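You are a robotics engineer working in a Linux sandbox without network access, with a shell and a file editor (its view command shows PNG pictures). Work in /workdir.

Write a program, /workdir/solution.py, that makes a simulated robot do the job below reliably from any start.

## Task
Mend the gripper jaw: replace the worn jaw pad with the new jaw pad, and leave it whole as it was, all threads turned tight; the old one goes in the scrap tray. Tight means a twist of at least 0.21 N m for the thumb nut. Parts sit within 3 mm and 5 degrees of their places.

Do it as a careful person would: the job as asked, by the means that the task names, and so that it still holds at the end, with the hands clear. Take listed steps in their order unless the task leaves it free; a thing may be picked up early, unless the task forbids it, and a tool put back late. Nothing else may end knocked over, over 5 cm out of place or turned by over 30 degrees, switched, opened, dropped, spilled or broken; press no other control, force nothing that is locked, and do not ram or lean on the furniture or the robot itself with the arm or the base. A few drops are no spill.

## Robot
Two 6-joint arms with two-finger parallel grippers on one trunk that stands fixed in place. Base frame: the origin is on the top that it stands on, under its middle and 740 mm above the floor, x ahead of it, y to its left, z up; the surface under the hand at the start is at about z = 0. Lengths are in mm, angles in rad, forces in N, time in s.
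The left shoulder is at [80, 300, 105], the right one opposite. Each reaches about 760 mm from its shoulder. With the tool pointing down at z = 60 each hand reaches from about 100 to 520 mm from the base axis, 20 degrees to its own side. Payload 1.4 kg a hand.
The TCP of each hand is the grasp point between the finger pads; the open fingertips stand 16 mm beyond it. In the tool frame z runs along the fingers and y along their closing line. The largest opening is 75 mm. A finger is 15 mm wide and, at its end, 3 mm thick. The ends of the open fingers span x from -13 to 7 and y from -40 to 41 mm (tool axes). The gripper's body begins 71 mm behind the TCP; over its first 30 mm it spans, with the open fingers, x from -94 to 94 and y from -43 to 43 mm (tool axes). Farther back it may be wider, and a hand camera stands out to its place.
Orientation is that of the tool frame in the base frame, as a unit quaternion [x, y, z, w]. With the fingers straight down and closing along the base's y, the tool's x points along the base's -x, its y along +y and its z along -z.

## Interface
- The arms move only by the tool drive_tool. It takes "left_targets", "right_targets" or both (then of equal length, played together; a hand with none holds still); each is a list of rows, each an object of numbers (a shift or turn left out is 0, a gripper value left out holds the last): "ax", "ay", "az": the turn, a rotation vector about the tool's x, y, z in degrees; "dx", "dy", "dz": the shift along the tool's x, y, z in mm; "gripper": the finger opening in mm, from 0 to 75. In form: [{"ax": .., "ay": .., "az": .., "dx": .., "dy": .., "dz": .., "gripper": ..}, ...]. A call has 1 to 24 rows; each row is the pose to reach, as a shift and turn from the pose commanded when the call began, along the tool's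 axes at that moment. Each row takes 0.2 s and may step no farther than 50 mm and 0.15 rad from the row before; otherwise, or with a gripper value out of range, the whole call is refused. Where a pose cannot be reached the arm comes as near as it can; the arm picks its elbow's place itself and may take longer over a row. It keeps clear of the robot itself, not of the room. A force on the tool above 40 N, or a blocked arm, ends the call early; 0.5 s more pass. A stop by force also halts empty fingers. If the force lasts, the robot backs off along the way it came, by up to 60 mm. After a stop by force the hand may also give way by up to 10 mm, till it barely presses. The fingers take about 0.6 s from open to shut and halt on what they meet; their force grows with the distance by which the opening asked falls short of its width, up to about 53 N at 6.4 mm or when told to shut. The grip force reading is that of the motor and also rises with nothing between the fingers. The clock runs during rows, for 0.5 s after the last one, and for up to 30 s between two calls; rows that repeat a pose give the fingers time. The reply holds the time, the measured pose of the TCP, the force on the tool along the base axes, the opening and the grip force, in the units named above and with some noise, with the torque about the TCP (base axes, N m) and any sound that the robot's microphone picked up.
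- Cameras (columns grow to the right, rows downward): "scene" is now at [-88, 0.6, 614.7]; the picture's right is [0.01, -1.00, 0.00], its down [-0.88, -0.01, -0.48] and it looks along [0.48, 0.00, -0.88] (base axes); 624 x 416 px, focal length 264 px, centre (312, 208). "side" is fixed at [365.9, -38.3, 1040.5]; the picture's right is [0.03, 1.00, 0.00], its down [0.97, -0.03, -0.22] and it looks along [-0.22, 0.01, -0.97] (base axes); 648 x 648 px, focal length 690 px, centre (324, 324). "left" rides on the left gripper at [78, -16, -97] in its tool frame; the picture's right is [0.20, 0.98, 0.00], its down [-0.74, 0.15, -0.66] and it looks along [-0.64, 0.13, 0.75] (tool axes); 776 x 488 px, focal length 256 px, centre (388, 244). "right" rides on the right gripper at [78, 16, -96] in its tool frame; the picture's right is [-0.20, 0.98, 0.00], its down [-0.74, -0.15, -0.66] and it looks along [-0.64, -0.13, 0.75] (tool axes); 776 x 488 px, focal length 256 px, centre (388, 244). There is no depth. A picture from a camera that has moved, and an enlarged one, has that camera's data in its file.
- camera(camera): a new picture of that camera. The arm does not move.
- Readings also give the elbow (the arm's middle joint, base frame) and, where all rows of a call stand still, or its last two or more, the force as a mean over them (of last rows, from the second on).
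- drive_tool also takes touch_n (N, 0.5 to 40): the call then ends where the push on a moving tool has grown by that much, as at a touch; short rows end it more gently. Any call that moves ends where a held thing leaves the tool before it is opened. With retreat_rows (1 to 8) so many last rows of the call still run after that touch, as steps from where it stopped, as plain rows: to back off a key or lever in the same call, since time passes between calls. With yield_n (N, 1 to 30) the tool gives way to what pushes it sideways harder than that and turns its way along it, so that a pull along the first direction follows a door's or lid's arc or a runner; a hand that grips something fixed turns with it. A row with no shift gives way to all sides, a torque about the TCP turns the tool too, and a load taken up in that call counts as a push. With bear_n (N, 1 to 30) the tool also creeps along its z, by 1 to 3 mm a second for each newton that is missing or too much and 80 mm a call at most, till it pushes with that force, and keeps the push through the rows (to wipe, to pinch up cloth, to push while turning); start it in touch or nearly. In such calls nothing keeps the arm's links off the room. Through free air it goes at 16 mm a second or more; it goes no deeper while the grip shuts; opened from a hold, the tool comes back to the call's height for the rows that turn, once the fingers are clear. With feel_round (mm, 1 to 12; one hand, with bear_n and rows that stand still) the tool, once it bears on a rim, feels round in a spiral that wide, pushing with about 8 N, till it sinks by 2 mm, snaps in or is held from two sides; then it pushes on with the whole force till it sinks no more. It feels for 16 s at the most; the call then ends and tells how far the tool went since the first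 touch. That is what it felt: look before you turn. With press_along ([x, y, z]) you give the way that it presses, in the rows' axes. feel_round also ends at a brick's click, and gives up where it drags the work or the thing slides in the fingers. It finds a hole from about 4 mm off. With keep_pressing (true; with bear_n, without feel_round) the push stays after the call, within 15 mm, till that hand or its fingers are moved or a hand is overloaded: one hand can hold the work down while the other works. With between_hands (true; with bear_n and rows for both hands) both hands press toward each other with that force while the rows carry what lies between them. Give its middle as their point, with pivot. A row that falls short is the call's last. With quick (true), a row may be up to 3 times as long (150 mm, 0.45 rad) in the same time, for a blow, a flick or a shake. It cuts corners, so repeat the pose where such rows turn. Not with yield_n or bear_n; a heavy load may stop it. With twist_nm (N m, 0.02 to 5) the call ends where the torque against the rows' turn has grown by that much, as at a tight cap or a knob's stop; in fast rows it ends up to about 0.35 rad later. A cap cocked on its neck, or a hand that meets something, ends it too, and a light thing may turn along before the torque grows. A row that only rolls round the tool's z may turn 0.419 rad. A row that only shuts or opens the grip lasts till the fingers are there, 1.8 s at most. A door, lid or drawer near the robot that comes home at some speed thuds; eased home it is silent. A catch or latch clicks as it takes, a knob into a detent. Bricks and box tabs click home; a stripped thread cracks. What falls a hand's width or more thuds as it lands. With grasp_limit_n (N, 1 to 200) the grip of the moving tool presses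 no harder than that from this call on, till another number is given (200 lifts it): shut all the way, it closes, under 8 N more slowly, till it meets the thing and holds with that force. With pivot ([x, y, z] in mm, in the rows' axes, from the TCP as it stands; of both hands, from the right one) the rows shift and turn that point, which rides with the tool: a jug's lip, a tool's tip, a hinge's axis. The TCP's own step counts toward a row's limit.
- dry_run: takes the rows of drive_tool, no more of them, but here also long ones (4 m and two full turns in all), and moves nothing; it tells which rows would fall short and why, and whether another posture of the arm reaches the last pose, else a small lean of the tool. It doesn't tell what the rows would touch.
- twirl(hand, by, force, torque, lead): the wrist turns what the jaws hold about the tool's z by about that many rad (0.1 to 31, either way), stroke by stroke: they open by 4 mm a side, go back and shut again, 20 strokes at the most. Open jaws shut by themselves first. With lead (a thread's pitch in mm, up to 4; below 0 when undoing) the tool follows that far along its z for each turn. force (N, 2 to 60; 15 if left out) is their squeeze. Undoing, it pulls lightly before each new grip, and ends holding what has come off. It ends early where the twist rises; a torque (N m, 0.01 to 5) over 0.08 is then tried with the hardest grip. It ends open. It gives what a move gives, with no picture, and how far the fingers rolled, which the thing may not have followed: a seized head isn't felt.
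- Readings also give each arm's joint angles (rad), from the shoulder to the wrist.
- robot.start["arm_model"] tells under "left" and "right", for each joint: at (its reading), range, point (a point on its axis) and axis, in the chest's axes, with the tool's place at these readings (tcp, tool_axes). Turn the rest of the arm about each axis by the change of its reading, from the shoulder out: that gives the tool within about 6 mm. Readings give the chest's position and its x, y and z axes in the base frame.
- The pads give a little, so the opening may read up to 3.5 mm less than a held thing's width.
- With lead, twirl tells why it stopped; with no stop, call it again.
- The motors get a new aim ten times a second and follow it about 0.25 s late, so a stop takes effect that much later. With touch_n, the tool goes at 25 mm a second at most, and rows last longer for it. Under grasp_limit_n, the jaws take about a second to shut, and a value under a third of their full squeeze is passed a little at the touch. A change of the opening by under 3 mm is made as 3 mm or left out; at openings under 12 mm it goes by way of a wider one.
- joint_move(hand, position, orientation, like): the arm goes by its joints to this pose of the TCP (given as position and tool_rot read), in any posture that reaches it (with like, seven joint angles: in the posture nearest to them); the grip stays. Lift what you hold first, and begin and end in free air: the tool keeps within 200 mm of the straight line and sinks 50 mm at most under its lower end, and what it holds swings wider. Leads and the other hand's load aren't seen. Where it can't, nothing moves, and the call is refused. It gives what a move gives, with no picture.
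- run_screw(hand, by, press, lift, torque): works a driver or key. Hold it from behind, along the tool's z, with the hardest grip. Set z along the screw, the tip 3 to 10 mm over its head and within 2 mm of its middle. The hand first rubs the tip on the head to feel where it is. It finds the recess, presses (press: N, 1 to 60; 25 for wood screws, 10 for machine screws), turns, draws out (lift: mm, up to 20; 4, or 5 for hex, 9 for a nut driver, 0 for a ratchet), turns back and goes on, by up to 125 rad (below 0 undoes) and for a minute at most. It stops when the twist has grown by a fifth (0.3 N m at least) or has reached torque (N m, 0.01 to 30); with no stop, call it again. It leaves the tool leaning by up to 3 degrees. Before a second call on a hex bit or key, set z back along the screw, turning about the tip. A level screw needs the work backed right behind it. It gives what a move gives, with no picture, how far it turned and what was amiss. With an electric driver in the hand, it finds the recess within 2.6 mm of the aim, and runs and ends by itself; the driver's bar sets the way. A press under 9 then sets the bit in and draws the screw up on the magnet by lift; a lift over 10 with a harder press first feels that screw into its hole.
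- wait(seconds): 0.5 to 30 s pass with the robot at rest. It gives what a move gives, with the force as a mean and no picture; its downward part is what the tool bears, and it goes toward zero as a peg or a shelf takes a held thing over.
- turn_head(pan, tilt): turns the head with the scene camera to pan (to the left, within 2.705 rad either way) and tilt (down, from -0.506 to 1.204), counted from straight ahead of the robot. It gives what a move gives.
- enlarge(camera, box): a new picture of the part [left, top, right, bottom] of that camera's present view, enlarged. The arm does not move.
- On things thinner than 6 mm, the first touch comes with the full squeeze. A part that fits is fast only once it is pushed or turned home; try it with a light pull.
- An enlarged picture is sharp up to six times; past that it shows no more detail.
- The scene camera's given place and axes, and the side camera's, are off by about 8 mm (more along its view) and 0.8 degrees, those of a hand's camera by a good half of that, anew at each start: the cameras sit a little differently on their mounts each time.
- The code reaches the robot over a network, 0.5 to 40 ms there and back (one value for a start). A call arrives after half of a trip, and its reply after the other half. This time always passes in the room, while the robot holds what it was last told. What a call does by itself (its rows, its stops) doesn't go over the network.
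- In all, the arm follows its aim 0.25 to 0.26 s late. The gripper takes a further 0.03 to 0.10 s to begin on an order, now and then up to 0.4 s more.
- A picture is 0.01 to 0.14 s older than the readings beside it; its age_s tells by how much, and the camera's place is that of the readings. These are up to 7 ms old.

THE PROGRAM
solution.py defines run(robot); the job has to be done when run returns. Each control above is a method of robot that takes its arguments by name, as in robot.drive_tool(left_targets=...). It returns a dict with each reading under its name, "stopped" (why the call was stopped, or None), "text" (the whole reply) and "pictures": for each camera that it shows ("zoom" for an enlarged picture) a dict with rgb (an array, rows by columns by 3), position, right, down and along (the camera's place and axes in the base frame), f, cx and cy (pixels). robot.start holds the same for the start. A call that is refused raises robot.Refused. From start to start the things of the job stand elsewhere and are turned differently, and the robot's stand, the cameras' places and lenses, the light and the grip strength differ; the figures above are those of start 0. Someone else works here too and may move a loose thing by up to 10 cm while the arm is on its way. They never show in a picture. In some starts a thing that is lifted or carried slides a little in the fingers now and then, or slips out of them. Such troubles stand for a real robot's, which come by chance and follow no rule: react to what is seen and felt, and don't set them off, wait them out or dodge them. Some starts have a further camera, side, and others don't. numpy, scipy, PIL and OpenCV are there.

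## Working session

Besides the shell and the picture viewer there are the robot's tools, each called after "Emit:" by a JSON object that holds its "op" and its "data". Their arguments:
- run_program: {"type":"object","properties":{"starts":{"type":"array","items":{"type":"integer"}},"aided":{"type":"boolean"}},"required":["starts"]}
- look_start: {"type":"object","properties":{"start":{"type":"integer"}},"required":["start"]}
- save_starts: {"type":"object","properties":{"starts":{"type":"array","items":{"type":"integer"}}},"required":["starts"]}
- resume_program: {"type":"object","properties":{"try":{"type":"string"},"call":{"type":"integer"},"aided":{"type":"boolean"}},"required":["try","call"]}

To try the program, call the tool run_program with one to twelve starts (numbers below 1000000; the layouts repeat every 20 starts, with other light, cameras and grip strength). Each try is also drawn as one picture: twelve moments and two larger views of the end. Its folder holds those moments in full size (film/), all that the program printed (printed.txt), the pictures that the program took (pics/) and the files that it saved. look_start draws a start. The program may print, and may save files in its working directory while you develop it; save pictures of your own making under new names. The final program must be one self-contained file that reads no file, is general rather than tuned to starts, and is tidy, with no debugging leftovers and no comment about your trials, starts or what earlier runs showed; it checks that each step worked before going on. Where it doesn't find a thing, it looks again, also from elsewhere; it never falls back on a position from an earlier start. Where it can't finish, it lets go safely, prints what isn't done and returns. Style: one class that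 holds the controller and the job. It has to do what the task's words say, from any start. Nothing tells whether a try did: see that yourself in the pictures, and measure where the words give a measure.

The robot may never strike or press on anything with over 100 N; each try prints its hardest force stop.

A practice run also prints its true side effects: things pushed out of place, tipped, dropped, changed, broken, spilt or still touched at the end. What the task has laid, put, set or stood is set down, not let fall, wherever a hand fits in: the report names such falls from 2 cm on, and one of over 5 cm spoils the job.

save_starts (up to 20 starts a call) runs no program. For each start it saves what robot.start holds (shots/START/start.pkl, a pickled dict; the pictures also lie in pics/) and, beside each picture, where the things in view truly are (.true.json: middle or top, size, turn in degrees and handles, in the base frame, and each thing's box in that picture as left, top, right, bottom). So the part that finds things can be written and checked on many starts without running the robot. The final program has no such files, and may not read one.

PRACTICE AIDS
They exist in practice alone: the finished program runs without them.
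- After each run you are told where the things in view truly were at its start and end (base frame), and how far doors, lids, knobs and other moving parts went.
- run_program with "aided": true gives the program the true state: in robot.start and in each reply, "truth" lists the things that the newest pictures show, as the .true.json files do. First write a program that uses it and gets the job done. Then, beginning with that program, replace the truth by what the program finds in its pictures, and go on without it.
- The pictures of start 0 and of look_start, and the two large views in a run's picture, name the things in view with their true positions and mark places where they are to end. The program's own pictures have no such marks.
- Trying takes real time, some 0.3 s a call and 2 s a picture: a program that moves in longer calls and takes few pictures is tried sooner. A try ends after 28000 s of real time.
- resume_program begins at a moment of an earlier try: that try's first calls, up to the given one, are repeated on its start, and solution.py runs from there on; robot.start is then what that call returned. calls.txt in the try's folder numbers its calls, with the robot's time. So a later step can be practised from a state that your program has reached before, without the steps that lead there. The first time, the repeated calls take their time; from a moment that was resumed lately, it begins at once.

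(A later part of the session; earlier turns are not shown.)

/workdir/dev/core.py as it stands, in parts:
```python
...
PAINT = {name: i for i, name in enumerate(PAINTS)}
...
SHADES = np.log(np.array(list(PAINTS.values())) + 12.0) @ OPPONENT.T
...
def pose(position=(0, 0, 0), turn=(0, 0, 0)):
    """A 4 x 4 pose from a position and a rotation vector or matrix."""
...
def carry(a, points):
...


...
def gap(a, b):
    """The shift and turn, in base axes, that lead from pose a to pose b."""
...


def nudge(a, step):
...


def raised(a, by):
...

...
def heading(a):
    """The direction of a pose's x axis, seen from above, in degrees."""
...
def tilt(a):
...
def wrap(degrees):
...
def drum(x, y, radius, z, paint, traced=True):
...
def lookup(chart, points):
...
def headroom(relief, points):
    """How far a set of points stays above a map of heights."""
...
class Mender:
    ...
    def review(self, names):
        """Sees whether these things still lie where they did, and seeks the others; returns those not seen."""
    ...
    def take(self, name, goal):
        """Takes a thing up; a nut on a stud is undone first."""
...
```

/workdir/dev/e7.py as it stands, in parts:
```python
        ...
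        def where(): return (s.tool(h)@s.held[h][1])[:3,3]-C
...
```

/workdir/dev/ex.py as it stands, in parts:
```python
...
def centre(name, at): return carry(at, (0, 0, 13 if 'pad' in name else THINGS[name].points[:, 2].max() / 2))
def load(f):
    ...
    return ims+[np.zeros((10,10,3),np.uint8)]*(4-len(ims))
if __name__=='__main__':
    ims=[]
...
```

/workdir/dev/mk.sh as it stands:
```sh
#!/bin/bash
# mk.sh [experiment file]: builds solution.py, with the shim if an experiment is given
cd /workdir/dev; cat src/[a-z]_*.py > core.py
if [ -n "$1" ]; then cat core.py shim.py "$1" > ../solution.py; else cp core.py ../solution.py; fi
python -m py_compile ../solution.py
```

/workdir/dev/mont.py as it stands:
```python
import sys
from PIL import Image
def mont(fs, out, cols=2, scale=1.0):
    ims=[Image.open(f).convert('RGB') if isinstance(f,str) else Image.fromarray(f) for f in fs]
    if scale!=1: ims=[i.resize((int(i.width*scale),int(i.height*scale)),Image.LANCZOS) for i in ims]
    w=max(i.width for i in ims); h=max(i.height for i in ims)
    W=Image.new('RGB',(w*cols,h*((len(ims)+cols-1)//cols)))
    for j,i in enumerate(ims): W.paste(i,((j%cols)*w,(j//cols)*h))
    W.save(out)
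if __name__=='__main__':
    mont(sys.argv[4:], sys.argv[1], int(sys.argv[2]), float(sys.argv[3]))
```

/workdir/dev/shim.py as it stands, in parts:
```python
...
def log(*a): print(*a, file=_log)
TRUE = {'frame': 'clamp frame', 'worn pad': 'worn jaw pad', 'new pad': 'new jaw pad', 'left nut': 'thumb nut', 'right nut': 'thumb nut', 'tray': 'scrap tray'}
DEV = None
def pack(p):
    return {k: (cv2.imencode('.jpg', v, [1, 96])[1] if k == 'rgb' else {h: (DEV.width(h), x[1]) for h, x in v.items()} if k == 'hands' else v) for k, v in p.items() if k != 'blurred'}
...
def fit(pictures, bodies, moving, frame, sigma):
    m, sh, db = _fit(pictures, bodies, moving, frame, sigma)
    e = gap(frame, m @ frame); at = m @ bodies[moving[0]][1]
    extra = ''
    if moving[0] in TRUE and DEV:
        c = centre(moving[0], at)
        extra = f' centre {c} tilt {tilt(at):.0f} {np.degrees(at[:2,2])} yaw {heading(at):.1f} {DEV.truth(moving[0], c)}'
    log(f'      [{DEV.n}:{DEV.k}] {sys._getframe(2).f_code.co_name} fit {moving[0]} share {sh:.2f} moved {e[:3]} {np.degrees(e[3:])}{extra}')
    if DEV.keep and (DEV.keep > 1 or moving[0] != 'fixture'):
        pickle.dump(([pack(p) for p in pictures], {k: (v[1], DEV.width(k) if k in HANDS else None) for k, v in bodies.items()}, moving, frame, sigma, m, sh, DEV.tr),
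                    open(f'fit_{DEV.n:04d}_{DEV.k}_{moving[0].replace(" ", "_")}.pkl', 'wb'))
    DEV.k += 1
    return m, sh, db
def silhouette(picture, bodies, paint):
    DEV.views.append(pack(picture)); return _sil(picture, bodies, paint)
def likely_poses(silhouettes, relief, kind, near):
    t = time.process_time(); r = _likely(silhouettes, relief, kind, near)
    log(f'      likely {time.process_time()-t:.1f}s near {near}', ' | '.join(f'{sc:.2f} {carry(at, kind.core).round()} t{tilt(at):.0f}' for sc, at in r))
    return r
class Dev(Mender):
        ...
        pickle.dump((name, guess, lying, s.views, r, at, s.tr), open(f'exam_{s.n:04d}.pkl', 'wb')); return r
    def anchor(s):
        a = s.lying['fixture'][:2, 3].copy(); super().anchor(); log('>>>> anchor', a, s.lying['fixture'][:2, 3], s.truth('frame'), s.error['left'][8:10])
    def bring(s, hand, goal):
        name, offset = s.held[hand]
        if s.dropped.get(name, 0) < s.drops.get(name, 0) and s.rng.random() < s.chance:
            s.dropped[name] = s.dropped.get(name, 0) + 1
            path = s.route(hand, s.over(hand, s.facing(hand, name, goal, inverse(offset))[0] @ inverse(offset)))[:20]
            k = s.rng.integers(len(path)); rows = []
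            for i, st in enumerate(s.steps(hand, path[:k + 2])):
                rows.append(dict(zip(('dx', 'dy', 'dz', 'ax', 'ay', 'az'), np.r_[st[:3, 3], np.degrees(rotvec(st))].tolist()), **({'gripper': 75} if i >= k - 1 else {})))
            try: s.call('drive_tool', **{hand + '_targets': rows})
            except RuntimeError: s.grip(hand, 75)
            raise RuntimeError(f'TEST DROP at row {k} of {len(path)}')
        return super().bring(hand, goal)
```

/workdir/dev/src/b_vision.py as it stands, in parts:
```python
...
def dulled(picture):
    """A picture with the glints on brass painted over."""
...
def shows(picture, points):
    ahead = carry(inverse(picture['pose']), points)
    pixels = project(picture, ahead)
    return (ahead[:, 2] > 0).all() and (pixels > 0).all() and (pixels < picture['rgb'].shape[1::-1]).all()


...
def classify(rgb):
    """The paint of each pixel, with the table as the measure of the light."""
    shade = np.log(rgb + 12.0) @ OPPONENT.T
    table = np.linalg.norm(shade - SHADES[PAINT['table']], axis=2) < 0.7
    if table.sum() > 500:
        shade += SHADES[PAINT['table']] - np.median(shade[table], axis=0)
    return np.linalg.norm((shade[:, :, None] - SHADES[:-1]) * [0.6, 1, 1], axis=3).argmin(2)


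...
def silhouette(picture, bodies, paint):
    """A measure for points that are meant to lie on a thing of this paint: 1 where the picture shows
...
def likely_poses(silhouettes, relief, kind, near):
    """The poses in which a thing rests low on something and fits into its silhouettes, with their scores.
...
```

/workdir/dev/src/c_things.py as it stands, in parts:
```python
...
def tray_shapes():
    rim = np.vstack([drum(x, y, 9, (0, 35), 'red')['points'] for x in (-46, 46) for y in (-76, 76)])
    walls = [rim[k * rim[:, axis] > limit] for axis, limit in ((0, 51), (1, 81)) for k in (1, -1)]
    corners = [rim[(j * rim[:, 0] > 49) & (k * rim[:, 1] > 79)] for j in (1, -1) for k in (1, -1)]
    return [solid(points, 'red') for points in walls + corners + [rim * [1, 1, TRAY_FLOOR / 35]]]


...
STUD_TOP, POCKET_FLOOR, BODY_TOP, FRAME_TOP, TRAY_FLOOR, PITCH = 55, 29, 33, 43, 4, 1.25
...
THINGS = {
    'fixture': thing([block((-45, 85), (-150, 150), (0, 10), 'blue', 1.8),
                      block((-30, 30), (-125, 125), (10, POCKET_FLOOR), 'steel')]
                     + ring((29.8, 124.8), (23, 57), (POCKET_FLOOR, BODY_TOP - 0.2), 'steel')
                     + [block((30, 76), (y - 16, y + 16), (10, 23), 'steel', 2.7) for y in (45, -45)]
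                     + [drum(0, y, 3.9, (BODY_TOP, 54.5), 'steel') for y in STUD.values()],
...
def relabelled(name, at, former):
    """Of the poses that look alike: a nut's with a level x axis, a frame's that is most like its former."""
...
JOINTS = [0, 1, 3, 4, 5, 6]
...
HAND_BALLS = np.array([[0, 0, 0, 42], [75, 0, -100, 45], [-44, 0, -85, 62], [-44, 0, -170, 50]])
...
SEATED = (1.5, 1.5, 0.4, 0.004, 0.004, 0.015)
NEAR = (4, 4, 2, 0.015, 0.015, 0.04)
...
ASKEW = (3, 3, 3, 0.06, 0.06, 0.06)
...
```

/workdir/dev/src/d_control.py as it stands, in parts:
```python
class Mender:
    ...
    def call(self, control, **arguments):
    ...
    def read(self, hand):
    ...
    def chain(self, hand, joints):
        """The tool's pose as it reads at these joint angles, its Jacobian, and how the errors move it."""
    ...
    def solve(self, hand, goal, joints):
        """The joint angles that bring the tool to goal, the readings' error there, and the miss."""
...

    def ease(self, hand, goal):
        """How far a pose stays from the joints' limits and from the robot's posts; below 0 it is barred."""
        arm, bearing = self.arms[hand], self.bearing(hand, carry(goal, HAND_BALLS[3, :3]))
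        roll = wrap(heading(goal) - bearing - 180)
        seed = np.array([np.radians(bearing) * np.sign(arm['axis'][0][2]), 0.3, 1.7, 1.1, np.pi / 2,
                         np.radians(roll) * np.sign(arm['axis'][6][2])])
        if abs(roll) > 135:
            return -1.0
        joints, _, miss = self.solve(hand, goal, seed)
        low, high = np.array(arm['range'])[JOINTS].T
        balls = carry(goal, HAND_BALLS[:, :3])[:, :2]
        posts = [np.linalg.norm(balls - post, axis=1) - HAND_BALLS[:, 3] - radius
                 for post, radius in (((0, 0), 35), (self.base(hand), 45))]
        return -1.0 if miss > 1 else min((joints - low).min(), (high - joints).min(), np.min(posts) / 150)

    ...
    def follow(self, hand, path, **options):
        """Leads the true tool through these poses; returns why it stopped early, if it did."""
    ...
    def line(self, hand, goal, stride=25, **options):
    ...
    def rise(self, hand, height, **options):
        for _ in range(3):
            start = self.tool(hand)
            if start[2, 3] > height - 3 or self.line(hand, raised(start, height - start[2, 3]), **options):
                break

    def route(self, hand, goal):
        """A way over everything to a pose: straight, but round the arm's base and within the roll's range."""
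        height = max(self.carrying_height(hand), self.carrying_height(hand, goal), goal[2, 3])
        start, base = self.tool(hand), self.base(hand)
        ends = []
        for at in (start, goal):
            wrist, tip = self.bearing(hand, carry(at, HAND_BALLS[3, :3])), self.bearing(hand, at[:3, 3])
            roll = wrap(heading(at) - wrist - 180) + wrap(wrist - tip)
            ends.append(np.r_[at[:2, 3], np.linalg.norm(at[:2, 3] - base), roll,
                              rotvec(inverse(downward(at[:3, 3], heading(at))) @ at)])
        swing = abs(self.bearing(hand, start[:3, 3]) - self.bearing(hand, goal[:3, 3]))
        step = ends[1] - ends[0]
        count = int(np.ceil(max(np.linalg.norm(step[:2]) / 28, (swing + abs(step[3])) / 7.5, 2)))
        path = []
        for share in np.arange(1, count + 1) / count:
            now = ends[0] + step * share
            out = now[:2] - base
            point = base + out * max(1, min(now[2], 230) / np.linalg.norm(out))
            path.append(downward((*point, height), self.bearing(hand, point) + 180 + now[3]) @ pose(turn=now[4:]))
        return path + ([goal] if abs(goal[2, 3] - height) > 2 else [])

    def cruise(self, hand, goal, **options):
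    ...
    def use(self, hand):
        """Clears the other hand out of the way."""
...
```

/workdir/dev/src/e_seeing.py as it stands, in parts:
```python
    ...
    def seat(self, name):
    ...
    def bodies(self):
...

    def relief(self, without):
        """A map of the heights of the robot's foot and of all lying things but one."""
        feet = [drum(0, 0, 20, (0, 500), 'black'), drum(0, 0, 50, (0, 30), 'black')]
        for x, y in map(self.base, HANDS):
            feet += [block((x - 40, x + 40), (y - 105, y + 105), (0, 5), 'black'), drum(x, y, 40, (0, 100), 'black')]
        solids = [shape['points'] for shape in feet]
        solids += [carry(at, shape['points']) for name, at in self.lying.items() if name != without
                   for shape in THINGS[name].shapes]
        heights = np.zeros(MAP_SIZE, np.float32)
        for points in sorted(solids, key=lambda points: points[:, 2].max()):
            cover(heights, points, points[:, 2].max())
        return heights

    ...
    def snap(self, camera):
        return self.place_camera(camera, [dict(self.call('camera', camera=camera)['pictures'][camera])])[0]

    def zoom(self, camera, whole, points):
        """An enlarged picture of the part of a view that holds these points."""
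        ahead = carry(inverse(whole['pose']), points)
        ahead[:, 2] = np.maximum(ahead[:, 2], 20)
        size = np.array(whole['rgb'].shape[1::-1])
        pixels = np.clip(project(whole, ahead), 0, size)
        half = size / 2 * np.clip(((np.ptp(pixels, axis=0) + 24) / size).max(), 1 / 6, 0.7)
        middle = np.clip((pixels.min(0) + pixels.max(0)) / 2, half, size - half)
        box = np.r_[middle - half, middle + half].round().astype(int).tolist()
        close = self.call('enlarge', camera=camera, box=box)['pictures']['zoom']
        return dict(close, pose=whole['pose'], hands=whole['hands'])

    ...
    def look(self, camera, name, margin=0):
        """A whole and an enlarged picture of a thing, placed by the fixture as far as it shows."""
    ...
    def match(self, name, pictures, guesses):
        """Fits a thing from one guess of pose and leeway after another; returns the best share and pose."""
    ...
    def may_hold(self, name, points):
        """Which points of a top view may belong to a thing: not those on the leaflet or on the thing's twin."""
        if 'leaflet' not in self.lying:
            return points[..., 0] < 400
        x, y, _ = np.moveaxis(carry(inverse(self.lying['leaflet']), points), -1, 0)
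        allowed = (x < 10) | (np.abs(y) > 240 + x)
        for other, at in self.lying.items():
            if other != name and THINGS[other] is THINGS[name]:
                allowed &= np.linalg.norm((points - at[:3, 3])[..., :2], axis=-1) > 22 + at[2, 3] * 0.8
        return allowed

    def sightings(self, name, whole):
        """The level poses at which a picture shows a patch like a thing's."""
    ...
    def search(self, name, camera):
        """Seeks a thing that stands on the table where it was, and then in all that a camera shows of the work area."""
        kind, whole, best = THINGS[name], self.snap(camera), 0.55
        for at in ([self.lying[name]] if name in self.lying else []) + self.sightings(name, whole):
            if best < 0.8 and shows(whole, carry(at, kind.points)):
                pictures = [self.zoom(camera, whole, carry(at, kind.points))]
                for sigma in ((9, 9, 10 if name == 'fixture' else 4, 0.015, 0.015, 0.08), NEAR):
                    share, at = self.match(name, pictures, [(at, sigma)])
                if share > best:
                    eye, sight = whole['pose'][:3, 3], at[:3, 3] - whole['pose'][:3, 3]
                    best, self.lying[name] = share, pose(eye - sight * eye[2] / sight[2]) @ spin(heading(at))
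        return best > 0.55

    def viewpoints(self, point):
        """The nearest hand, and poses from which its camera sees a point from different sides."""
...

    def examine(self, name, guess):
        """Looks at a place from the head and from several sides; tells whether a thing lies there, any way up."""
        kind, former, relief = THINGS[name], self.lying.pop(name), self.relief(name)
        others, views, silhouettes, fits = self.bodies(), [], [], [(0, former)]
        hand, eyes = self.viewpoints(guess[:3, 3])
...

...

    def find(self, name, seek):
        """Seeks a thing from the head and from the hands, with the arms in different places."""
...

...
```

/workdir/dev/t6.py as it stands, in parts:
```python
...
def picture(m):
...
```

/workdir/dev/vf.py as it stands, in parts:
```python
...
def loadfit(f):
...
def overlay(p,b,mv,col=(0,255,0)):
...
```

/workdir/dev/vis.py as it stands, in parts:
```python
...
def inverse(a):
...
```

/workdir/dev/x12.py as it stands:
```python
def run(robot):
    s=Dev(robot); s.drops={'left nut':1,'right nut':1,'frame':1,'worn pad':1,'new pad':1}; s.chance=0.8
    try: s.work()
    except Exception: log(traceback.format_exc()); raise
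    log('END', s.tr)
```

```bash
cd /workdir/dev; python - <<'E'
def sub(f,a,b):
    s=open(f).read(); assert s.count(a)==1,(f,a,s.count(a)); open(f,'w').write(s.replace(a,b))
c='src/c_things.py'; b='src/b_vision.py'; d='src/d_control.py'; e='src/e_seeing.py'
sub(c,"drum(x, y, 9, (0, 35), 'red')","drum(x, y, 8.5, (3, 34.3), 'red')")
sub(c,"[rim * [1, 1, TRAY_FLOOR / 35]]","[np.minimum(rim, (99, 99, TRAY_FLOOR))]")
sub(b,'''    return np.linalg.norm((shade[:, :, None] - SHADES[:-1]) * [0.6, 1, 1], axis=3).argmin(2)
''','''    paints = np.linalg.norm((shade[:, :, None] - SHADES[:-1]) * [0.6, 1, 1], axis=3).argmin(2)
    by_hue = np.take([PAINT['table'], PAINT['brown'], PAINT['red']], np.digitize(shade[..., 1], (0.36, 1)))
    return np.where(paints == PAINT['brown'], by_hue, paints)
''')
sub(b,'"""The paint of each pixel, with the table as the measure of the light."""','"""The paint of each pixel, with the table as the measure of the light; hue tells brown from shadows."""')
sub(b,'''        ahead = carry(inverse(picture['pose']), points)
        column, row''','''        ahead = np.maximum(carry(inverse(picture['pose']), points), (-np.inf, -np.inf, 1))
        column, row''')
sub(d,'''    def ease(self, hand, goal):
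        """How far a pose stays from the joints' limits and from the robot's posts; below 0 it is barred."""
        arm, bearing = self.arms[hand], self.bearing(hand, carry(goal, HAND_BALLS[3, :3]))
        roll = wrap(heading(goal) - bearing - 180)
        seed = np.array([np.radians(bearing) * np.sign(arm['axis'][0][2]), 0.3, 1.7, 1.1, np.pi / 2,
                         np.radians(roll) * np.sign(arm['axis'][6][2])])
        if abs(roll) > 135:
            return -1.0
        joints, _, miss = self.solve(hand, goal, seed)
        low, high = np.array(arm['range'])[JOINTS].T
''','''    def posture(self, hand, goal):
        """Joint angles that come near a pose, with the elbow up and the wrist above the fingers."""
        axes, bearing = self.arms[hand]['axis'], self.bearing(hand, carry(goal, HAND_BALLS[3, :3]))
        roll = wrap(heading(goal) - bearing - 180)
        return np.array([np.radians(bearing) * np.sign(axes[0][2]), 0.3, 1.7, 1.1, np.pi / 2,
                         np.radians(roll) * np.sign(axes[6][2])])

    def tipped(self, hand, goal):
        """A pose, tipped about the TCP as far as it takes to keep the wrist's pitch within its range."""
        joints = self.posture(hand, goal)
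        for _ in range(4):
            joints = self.solve(hand, goal, joints)[0]
            excess = joints[3] - self.arms[hand]['range'][JOINTS[3]][1] + 0.04
            if excess < 0.01:
                break
            goal = nudge(goal, np.r_[0, 0, 0, -0.7 * excess * self.chain(hand, joints)[1][3:, 3]])
        return goal

    def ease(self, hand, goal):
        """How far a pose stays from the joints' limits and from the robot's posts; below 0 it is barred."""
        joints = self.posture(hand, goal)
        if abs(joints[5]) > 2.35:
            return -1.0
        joints, _, miss = self.solve(hand, goal, joints)
        low, high = np.array(self.arms[hand]['range'])[JOINTS].T
''')
sub(d,'''            if start[2, 3] > height - 3 or self.line(hand, raised(start, height - start[2, 3]), **options):
                break
''','''            lifts = np.linspace(0, height - start[2, 3], 2 + int(abs(height - start[2, 3]) / 25))[1:]
            if lifts[-1] < 3 or self.follow(hand, [self.tipped(hand, raised(start, by)) for by in lifts], **options):
                break
''')
sub(d,'''        return path + ([goal] if abs(goal[2, 3] - height) > 2 else [])
''','''        return [self.tipped(hand, at) for at in path + [goal] * (abs(goal[2, 3] - height) > 2)]
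''')
sub(e,"[dict(self.call('camera', camera=camera)['pictures'][camera])]","[dulled(self.call('camera', camera=camera)['pictures'][camera])]")
sub(e,"return dict(close, pose=","return dict(dulled(close), pose=")
sub(e,"self.snap(camera), 0.55\n","self.snap(camera), 0.45\n")
sub(e,"return best > 0.55","return best > 0.45")
s=open(e).read(); i=s.index('    def examine('); j=s.index('    def find(')
s=s[:i]+'''    def weigh(self, name, views, at, sigma):
        """Fits a thing to the hand's views at once; returns how well it then fits each view, and its pose."""
        at = self.match(name, sum(views[1:], []), [(at, sigma)])[1]
        return np.mean([self.match(name, pictures, [(at, SHIFTED)])[0] for pictures in views]), at

    def examine(self, name, guess):
        """Looks at a place from the head and from several sides; tells whether a thing lies there, any way up."""
        kind, former, relief = THINGS[name], self.lying.pop(name), self.relief(name)
        others, views, silhouettes = self.bodies(), [], []
        hand, eyes = self.viewpoints(guess[:3, 3])
        known = [(at, sigma) for at, sigma in ((self.seat(name), SEATED), (former, NEAR))
                 if np.linalg.norm(gap(at, guess)[:2]) < 70]
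        for camera, eye in [('scene', None)] + [(hand, eye) for eye in eyes]:
            self.lying[name] = guess
            if camera == hand:
                self.use(hand)
                self.cruise(hand, eye, gripper=75)
            views.append(self.look(camera, name, margin=35))
            silhouettes.append(silhouette(views[-1][1], others, kind.paint))
            poses = likely_poses(silhouettes, relief, kind, carry(guess, kind.core))
            if poses[0][0] > 0.4 and np.linalg.norm(gap(poses[0][1], guess)[:2]) < 70:
                guess = poses[0][1]
            elif camera == hand and not known:
                break
        self.use(None)
        fits = [(0.6, former)] + [self.weigh(name, views, *option) for option in known]
        for _, at in poses[:4] * (len(views) > 1):
            share, at = self.weigh(name, views, at, ASKEW)
            hovering = abs(headroom(cv2.erode(relief, np.ones((5, 5))), carry(at, kind.wire)))
            fits.append((share - np.clip(hovering / 25 - 0.1, 0.02, 0.15), at))
        merit, at = max(fits, key=lambda option: option[0])
        self.lying[name] = relabelled(name, at, former)
        return merit > 0.6

    def trace(self, name, camera):
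        """Seeks a part that may have tumbled, wherever a camera shows its paint and where it was, nearest first."""
        self.use(None)
        former = self.lying[name]
        places = self.sightings(name, self.snap(camera)) + [former]
        places.sort(key=lambda at: 60 if at is former else np.linalg.norm(gap(at, former)[:2]))
        return any(self.examine(name, at) for at in places)

'''+s[j:]
open(e,'w').write(s)
sub(e,'''        """Which points of a top view may belong to a thing: not those on the leaflet or on the thing's twin."""''','''        """Which points of a top view may belong to a thing: none on the robot, the leaflet or the thing's twin."""''')
sub(e,"        allowed = (x < 10) | (np.abs(y) > 240 + x)\n","        allowed = ((x < 10) | (np.abs(y) > 240 + x)) & (points[..., 0] > 0)\n        if name == 'frame':\n            allowed &= lookup(self.relief(*self.lying), points) == 0\n")
sub(e,'''    def relief(self, without):
        """A map of the heights of the robot's foot and of all lying things but one."""''','''    def relief(self, *without):
        """A map of the heights of the robot's feet and of the lying things, but for the named ones."""''')
sub(e,"if name != without\n","if name not in without\n")
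sub(c,"ASKEW = ","SHIFTED = (2, 2, 2, 0.01, 0.01, 0.01)\nASKEW = ")
E
./mk.sh x12.py; cat > ex2.py <<'E'
from ex import *
def go(f):
    m,name,guess,views,old,tr=load(f); kind=THINGS[name]
    views=[[dulled(p) for p in v] for v in views]; it=iter(views)
    m.use=lambda h:None; m.cruise=lambda *a,**k:None; m.look=lambda *a,**k:(lambda v:v if len(v)>1 else [dict(v[0],f=1e5),v[0]])(next(it))
    m.viewpoints=lambda p:('left',[0]*(len(views)-1))
    W=[]; w=m.weigh
    def weigh(n,v,at,sg):
        r=w(n,v,at,sg); W.append(f'{"SNA"[[SEATED,NEAR,ASKEW].index(sg)]}{r[0]:.2f} z{centre(n,r[1])[2]:.0f} t{tilt(r[1]):.0f}'); return r
    m.weigh=weigh; t=time.time()
    r=m.examine(name,guess); at=m.lying[name]
    print(f[-17:-4].replace('exam_',''),name,len(views),r,centre(name,at),f't{tilt(at):.0f}','TRUE',tr,'%.0fs'%(time.time()-t),' | '.join(W))
if __name__=='__main__':
    for a in sys.argv[1:]: go(a)
E
(python ex2.py ../runs/027_start7/exam* > /tmp/o1 2>&1 &  python ex2.py ../runs/027_start0/exam* > /tmp/o2 2>&1; wait); cat /tmp/o1 /tmp/o2
```

```text
rt7/0162 left nut 4 True [224.8 327.5  14. ] t91 TRUE ([228.0, 328.0, 14.0], -163.0, 90) 11s A0.86 z14 t91 | A0.86 z14 t91 | A0.85 z14 t92 | A0.35 z16 t166
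rt7/0293 right nut 3 True [135.3 -89.1   9.7] t1 TRUE ([135.0, -88.0, 12.0], -21.0, 0) 9s N0.87 z10 t1 | A0.87 z10 t1 | A0.85 z10 t1 | A0.57 z21 t156 | A0.35 z14 t81
rt7/0346 frame 4 True [248.4  77.4  32.1] t13 TRUE ([249.0, 78.0, 33.0], -89.0, 13) 11s S0.19 z38 t0 | N0.18 z7 t1 | A0.81 z32 t13 | A0.81 z32 t13
rt7/0436 worn pad 4 True [ 218.2 -108.3   39.4] t17 TRUE ([217.0, -107.0, 39.0], -85.0, 18) 9s A0.67 z39 t17 | A0.22 z37 t114 | A0.28 z34 t105 | A0.29 z34 t105
rt7/0524 new pad 4 True [210.  396.1  13.7] t1 TRUE ([213.0, 396.0, 13.0], -170.0, 0) 11s N0.89 z14 t1 | A0.87 z14 t3 | A0.87 z14 t3 | A0.45 z17 t112 | A0.46 z17 t112
rt7/0638 frame 4 True [343.   63.1   4.3] t0 TRUE ([343.0, 62.0, 5.0], -91.0, 0) 8s A0.96 z4 t0 | A0.96 z4 t0
rt7/0685 frame 3 False [344.   63.8   5. ] t1 TRUE ([342.0, 62.0, 5.0], -93.0, 0) 3s A0.20 z26 t9 | A0.26 z38 t5
rt7/0699 frame 4 True [341.8  63.3   5. ] t0 TRUE ([342.0, 62.0, 5.0], -93.0, 0) 8s N0.95 z5 t0 | A0.95 z5 t0 | A0.95 z5 t0
rt7/0778 left nut 4 True [224.1 328.3  14.5] t91 TRUE ([228.0, 328.0, 14.0], -163.0, 90) 13s N0.40 z18 t162 | A0.88 z14 t91 | A0.89 z14 t91 | A0.89 z14 t91 | A0.34 z13 t177
rt7/0798 new pad 4 False [198.5  70.9  44.2] t0 TRUE ([200.0, 71.0, 42.0], 90.0, 0) 14s S0.59 z42 t0 | N0.60 z44 t0 | A0.25 z53 t105 | A0.44 z57 t97 | A0.37 z62 t84 | A0.30 z57 t110
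rt7/0813 new pad 4 False [198.5  70.9  44.2] t0 TRUE ([200.0, 71.0, 42.0], 90.0, 0) 20s S0.49 z42 t0 | N0.56 z44 t0 | A0.23 z73 t67 | A0.19 z53 t106 | A0.21 z52 t108 | A0.13 z59 t110
rt7/0858 left nut 4 True [196.  278.5   9.8] t6 TRUE ([200.0, 278.0, 12.0], -46.0, 0) 20s N0.66 z8 t15 | A0.77 z20 t171 | A0.87 z10 t6 | A0.85 z10 t6 | A0.43 z12 t87
rt7/0881 left nut 4 True [197. 278.  11.] t2 TRUE ([200.0, 278.0, 12.0], -46.0, 0) 17s N0.62 z21 t161 | A0.92 z11 t2 | A0.92 z11 t3 | A0.52 z18 t156 | A0.58 z12 t26
rt7/0901 new pad 4 True [199.4  69.9  41.9] t0 TRUE ([200.0, 71.0, 42.0], 90.0, 0) 21s S0.98 z42 t0 | N0.98 z42 t0 | A0.43 z54 t105 | A0.40 z61 t63 | A0.36 z59 t120 | A0.47 z62 t108
rt7/0916 new pad 4 True [199.3  69.9  42. ] t0 TRUE ([200.0, 71.0, 42.0], 90.0, 0) 13s S0.98 z42 t0 | N0.98 z42 t0 | A0.39 z51 t108 | A0.35 z59 t57 | A0.43 z58 t126 | A0.36 z55 t110
rt7/1341 new pad 4 True [199.1  69.7  41.6] t0 TRUE ([200.0, 70.0, 42.0], 90.0, 0) 14s S0.97 z42 t0 | N0.97 z42 t0 | A0.36 z62 t76 | A0.43 z52 t107 | A0.40 z58 t122 | A0.46 z62 t108
rt7/1356 new pad 4 True [199.   69.6  41.6] t0 TRUE ([200.0, 70.0, 42.0], 90.0, 0) 13s S0.98 z42 t0 | N0.98 z42 t0 | A0.36 z64 t62 | A0.38 z48 t109 | A0.40 z57 t127 | A0.31 z56 t111
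rt7/1369 frame 3 False [199.3  69.4  37.7] t0 TRUE ([199.0, 70.0, 38.0], -90.0, 0) 2s A0.27 z30 t9 | A0.24 z36 t5
rt7/1384 frame 4 False [199.3  69.4  37.7] t0 TRUE ([199.0, 70.0, 38.0], -90.0, 0) 2s A0.13 z123 t19 | A0.14 z105 t0
rt7/1399 frame 4 False [199.3  69.4  37.7] t0 TRUE ([199.0, 70.0, 38.0], -90.0, 0) 1s A0.00 z5 t0 | A0.00 z5 t0
rt7/1415 frame 4 True [198.3  70.1  37. ] t0 TRUE ([199.0, 70.0, 38.0], -90.0, 0) 4s S0.91 z38 t0 | N0.92 z37 t0 | A0.46 z60 t42 | A0.34 z42 t1
rt7/1431 left nut 4 True [198.1 159.6  54.5] t0 TRUE ([200.0, 160.0, 54.0], -173.0, 0) 8s S0.91 z55 t0 | N0.90 z54 t1 | A0.50 z60 t147 | A0.89 z54 t1 | A0.90 z54 t2 | A0.48 z60 t147
rt7/1448 right nut 4 True [200.4 -20.6  54.4] t0 TRUE ([200.0, -20.0, 55.0], 16.0, 0) 7s S0.92 z54 t0 | N0.93 z54 t0 | A0.47 z61 t141 | A0.37 z61 t142 | A0.91 z54 t3 | A0.92 z54 t1
rt0/0170 left nut 4 True [184.9 112.2  11.2] t0 TRUE ([185.0, 113.0, 12.0], -59.0, 0) 11s N0.93 z11 t0 | A0.91 z11 t0 | A0.92 z11 t1 | A0.45 z19 t139 | A0.67 z12 t20
rt0/0299 right nut 4 True [ 158.  -147.7   12.7] t178 TRUE ([152.0, -145.0, 12.0], 171.0, 180) 14s N0.01 z13 t0 | A0.90 z13 t178 | A0.89 z13 t178 | A0.46 z9 t60 | A0.47 z9 t61
rt0/0351 frame 3 False [202.8  -2.1   5. ] t1 TRUE ([250.0, -30.0, 38.0], -90.0, 0) 5s A0.22 z31 t8 | A0.29 z39 t2
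rt0/0366 frame 4 False [202.8  -2.1   5. ] t1 TRUE ([250.0, -30.0, 38.0], -90.0, 0) 1s A0.05 z117 t90 | A0.13 z105 t0
rt0/0381 frame 4 False [202.8  -2.1   5. ] t1 TRUE ([250.0, -30.0, 38.0], -90.0, 0) 1s A0.00 z14 t5 | A0.08 z105 t0
rt0/0396 frame 4 True [254.2 -30.5  36.7] t0 TRUE ([250.0, -30.0, 38.0], -90.0, 0) 5s S0.78 z37 t0 | N0.03 z5 t1 | A0.80 z37 t0 | A0.32 z52 t70
rt0/0433 frame 3 False [235.2 -33.2  54.1] t65 TRUE ([250.0, -30.0, 38.0], -90.0, 0) 3s A0.23 z33 t8 | A0.28 z39 t4
rt0/0448 frame 4 False [235.2 -33.2  54.1] t65 TRUE ([250.0, -30.0, 38.0], -90.0, 0) 1s A0.05 z113 t26 | A0.14 z105 t0
rt0/0463 frame 4 False [235.2 -33.2  54.1] t65 TRUE ([250.0, -30.0, 38.0], -90.0, 0) 1s A0.11 z105 t0 | A0.12 z89 t68
rt0/0480 frame 4 True [253.  -30.3  37.8] t0 TRUE ([250.0, -30.0, 38.0], -90.0, 0) 6s S0.81 z38 t0 | N0.50 z54 t64 | A0.49 z53 t64 | A0.44 z54 t10
rt0/0498 worn pad 4 False [253.6 -29.9  42. ] t0 TRUE ([250.0, -30.0, 42.0], -90.0, 0) 12s S0.07 z42 t0 | N0.07 z42 t0 | A0.00 z13 t0 | A0.00 z13 t0 | A0.00 z18 t110 | A0.00 z17 t112
rt0/0500 worn pad 1 False [253.6 -29.9  42. ] t0 TRUE ([250.0, -30.0, 42.0], -90.0, 0) 2s 
rt0/0532 frame 3 False [242.8 -28.2  52.5] t69 TRUE ([250.0, -30.0, 38.0], -90.0, 0) 4s A0.19 z36 t3 | A0.29 z43 t6
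rt0/0547 frame 4 False [242.8 -28.2  52.5] t69 TRUE ([250.0, -30.0, 38.0], -90.0, 0) 2s A0.03 z116 t85 | A0.13 z105 t0
rt0/0562 frame 4 False [242.8 -28.2  52.5] t69 TRUE ([250.0, -30.0, 38.0], -90.0, 0) 2s A0.11 z98 t26 | A0.12 z105 t0
rt0/0576 frame 4 True [253.1 -30.3  37.8] t0 TRUE ([250.0, -30.0, 38.0], -90.0, 0) 9s S0.63 z38 t0 | N0.59 z52 t69 | A0.45 z37 t0 | A0.63 z38 t0
rt0/0594 worn pad 4 True [253.2 -30.   41.8] t0 TRUE ([250.0, -30.0, 42.0], -90.0, 0) 15s S0.94 z42 t0 | A0.25 z63 t116 | A0.31 z61 t113 | A0.34 z64 t74 | A0.38 z60 t115
rt0/0596 worn pad 1 True [ 619.7 -525.6   23. ] t39 TRUE ([250.0, -30.0, 42.0], -90.0, 0) 1s N0.77 z23 t39
rt0/0602 worn pad 2 False [ 619.7 -525.6   23. ] t39 TRUE ([250.0, -30.0, 42.0], -90.0, 0) 5s A0.52 z25 t122 | A0.25 z22 t118 | A0.10 z19 t0 | A0.46 z18 t112
rt0/0614 worn pad 4 False [ 619.7 -525.6   23. ] t39 TRUE ([250.0, -30.0, 42.0], -90.0, 0) 17s N0.29 z20 t39 | A0.00 z40 t46 | A0.00 z26 t115 | A0.04 z18 t110 | A0.02 z17 t112
rt0/0648 frame 3 False [253.8 -27.3  40.9] t6 TRUE ([250.0, -30.0, 38.0], -90.0, 0) 7s A0.17 z34 t12 | A0.21 z44 t5
rt0/0663 frame 4 False [253.8 -27.3  40.9] t6 TRUE ([250.0, -30.0, 38.0], -90.0, 0) 3s A0.13 z118 t15 | A0.12 z105 t0
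rt0/0678 frame 4 False [253.8 -27.3  40.9] t6 TRUE ([250.0, -30.0, 38.0], -90.0, 0) 3s A0.00 z5 t0 | A0.00 z5 t0
rt0/0693 frame 4 True [252.9 -30.3  37.6] t0 TRUE ([250.0, -30.0, 38.0], -90.0, 0) 13s S0.61 z38 t0 | N0.59 z37 t5 | A0.41 z37 t2 | A0.59 z37 t1
rt0/0714 worn pad 4 True [253.1 -29.6  41.9] t0 TRUE ([250.0, -30.0, 42.0], -90.0, 0) 26s S0.94 z42 t0 | A0.25 z63 t116 | A0.25 z63 t116 | A0.41 z69 t65 | A0.39 z64 t111
```

```bash
cd /workdir/dev; python - <<'E'
def sub(f,a,b):
    s=open(f).read(); assert s.count(a)==1,(f,a,s.count(a)); open(f,'w').write(s.replace(a,b))
e='src/e_seeing.py'
sub(e,'''        kind, former, relief = THINGS[name], self.lying.pop(name), self.relief(name)
        others, views, silhouettes = self.bodies(), [], []
        hand, eyes = self.viewpoints(guess[:3, 3])
''','''        hand, eyes = self.viewpoints(guess[:3, 3])
        if not eyes:
            return False
        kind, former, relief = THINGS[name], self.lying.pop(name), self.relief(name)
        others, views, silhouettes = self.bodies(), [], []
''')
sub(e,"poses[:4] * (len(views) > 1)","poses[:4]")
sub(e,"[(0.6, former)]","[(0.55, former)]")
sub(e,"return merit > 0.6","return merit > 0.55")
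E
sed -n '/#### move frame home at call 601/,/#### mishap at call 614/p' ../runs/027_start7/log.txt | cut -c1-260; python vf.py 027_start7 0.7 3 609:1w 609:1 612:1w 614:1w 614:1
```

```text
#### move frame home at call 601
602 t803 line<rise<cruise l x1  at [199.92  66.38  98.26] yaw 91 sl 9 F [-0.2, 0.9, -1.7] M [-0.11, -0.03, -0.02] w 46.5 
603 t809 cruise<rest<use l x24  at [210.62 457.36 115.87] yaw -136 sl 1 F [1.2, 0.6, 0.3] M [0.06, 0.08, 0.0] w 46.5 
604 t809 cruise<rest<use l x1  at [197.23 464.6  115.35] yaw -130 sl 0 F [-0.1, -0.7, -0.7] M [0.03, -0.03, -0.02] w 46.5 
605 t810 grip<release<pick r x1 {'grasp_limit_n': 200, 'g': 69} at [ 197.35 -464.09  116.76] yaw 130 sl 1 F [0.4, 0.4, -0.1] M [-0.03, -0.02, -0.01] w 69.4 
606 dry_run every row is in reach
>>>> grasp frame right margin 10 span 52 at [ 0.   -2.43 18.79] slant 10 tool slant 10 z [-0.01  0.17 -0.99] ease 0.36
607 t816 cruise<approach<approach r x24  at [338.7  -72.06  98.1 ] yaw -99 sl 9 F [-4.7, -4.1, -2.4] M [0.04, -0.12, -0.07] w 69.4 
608 t817 cruise<approach<approach r x2  at [352.66 -22.95  99.73] yaw -90 sl 10 F [-5.4, -4.0, -3.5] M [0.1, -0.03, -0.01] w 69.4 
      [610:0] look fit fixture share 0.59 moved [-2.16  2.06 -2.16] [ 0.05 -0.51  0.74]
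      [610:1] look fit fixture share 0.48 moved [ 0.52 -0.84  4.23] [ 0.79 -0.11  0.51]
      [610:2] refit fit frame share 0.86 moved [-2.08 -0.95 -2.24] [ 0.42 -0.98  0.68] centre [350.15 -18.91   3.33] tilt 0 [-0.3  -0.19] yaw 1.1 TRUE ([349.0, -21.0, 5.0], -90.0, 0)
611 dry_run every row is in reach
612 t820 line<settle<approach r x3 {'touch_n': 20} at [347.78 -25.87  38.26] yaw -89 sl 10 F [0.5, -0.2, 1.2] M [0.01, 0.06, 0.04] w 69.4 
      [614:0] look fit fixture share 0.68 moved [-3.15  3.38 -2.14] [ 0.18 -0.82  0.57]
      [614:1] look fit fixture share 0.74 moved [ 0.3  -0.01  5.64] [ 0.95 -0.48  0.48]
      [614:2] refit fit frame share 0.35 moved [-7.08  0.05 -3.16] [-0.47 -0.01 -0.85] centre [343.07 -18.82   0.17] tilt 0 [-0.3   0.28] yaw 0.3 TRUE ([343.0, 62.0, 5.0], -91.0, 0)
!!!! mishap frame the frame is not where it was
#### mishap at call 614Traceback (most recent call last):
  File "/workdir/dev/vf.py", line 23, in <module>
    f=sorted(glob.glob(f'/workdir/runs/{r}/fit_{int(n):04d}_{k}_*'))[-1]
      ~~~~~~~~~~~~~~~~~~~~~~~~~~~~~~~~~~~~~~~~~~~~~~~~~~~~~~~~~~~~~~^^^^
IndexError: list index out of range
```

```bash
cd /workdir/dev; python vf.py 027_start7 0.95 2 610:2w 610:2 614:2w 614:2 >/dev/null; python - <<'E'
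from vf import *
ims=[]
for n in ('0610','0614'):
    ps,b,mv,fr,sg,m,sh,tr=loadfit(glob.glob(f'/workdir/runs/027_start7/fit_{n}_2*')[0])
    ims+=[overlay(p,b,['fixture']) for p in ps]
mont(ims,'/tmp/a.png',2,0.95)
E
```

```text
(no output)
```

View /tmp/a.png

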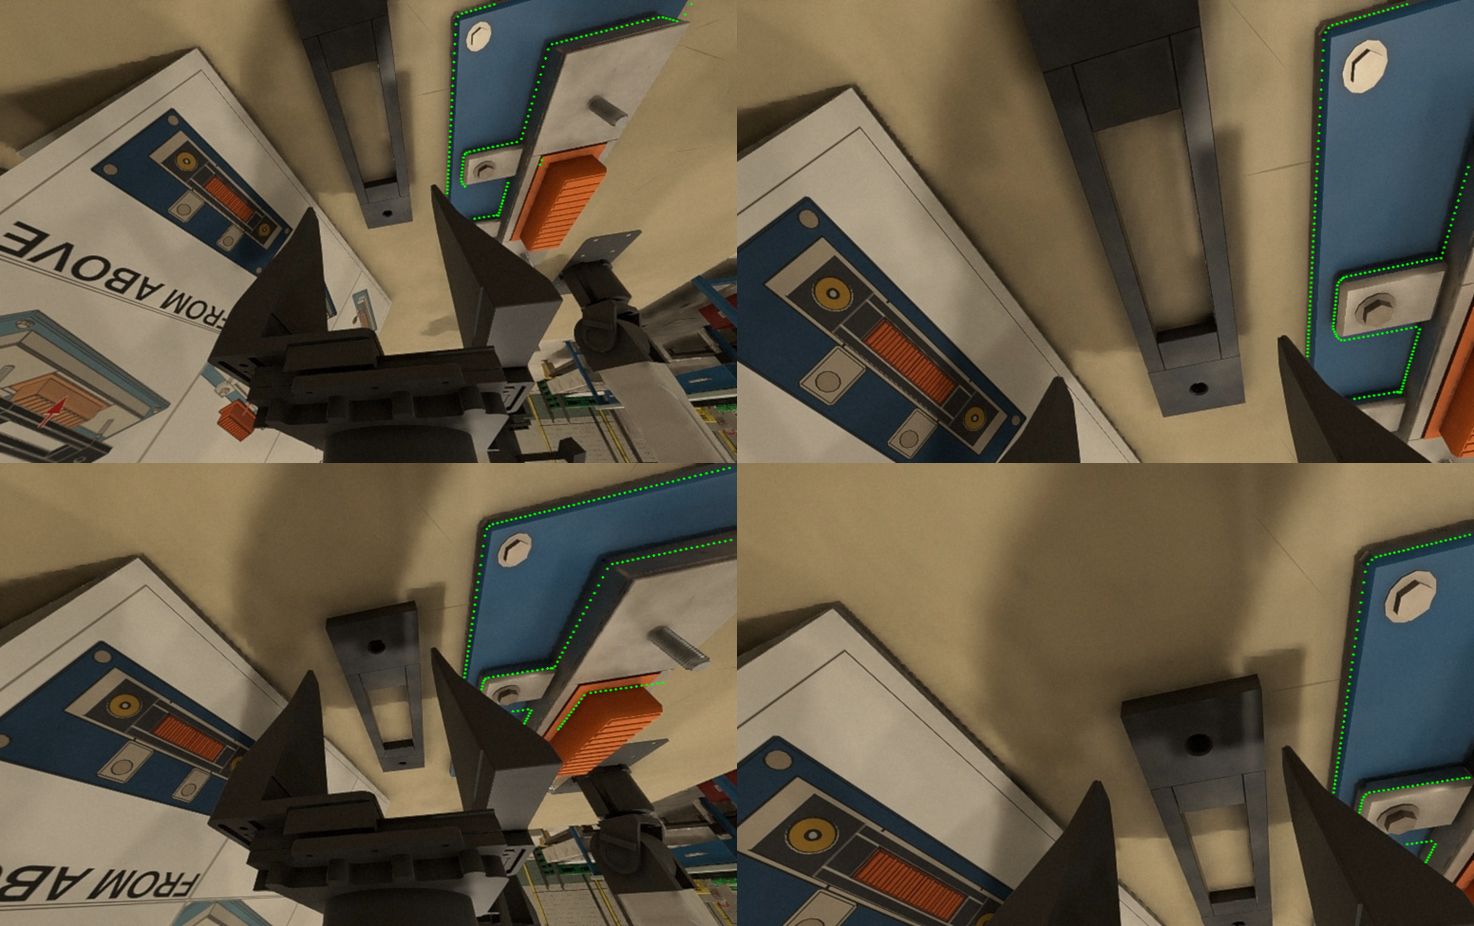

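```bash
cd /workdir/dev; df -h /workdir | tail -1; du -sh ../runs; python - <<'E'
s=open('shim.py').read()
s=s.replace('''def silhouette(picture, bodies, paint):
    DEV.views.append(pack(picture)); return _sil(picture, bodies, paint)
''','')
s=s.replace('''    def anchor(s):''','''    def look(s, camera, name, margin=0):
        r = super().look(camera, name, margin)
        if margin: s.views.append([pack(p) for p in r])
        return r
    def weigh(s, name, views, at, sigma):
        global QUIET
        QUIET = True; r = super().weigh(name, views, at, sigma); QUIET = False
        log(f'      weigh {sigma[:3]} {r[0]:.2f} {centre(name, r[1])} t{tilt(r[1]):.0f}'); return r
    def anchor(s):''')
s=s.replace("DEV = None\n","DEV = None; QUIET = False\n")
s=s.replace("    e = gap(frame, m @ frame)","    if QUIET: return m, sh, db\n    e = gap(frame, m @ frame)")
s=s.replace("    def bring(s, hand, goal):","    def review(s, names):\n        r = super().review(names); log('>>>> review', names, 'unseen', r); return r\n    def bring(s, hand, goal):")
open('shim.py','w').write(s)
E
./mk.sh x12.py
```

```text
/dev/vda        252G  6.1G   76G   8% /
4.6G	../runs
```

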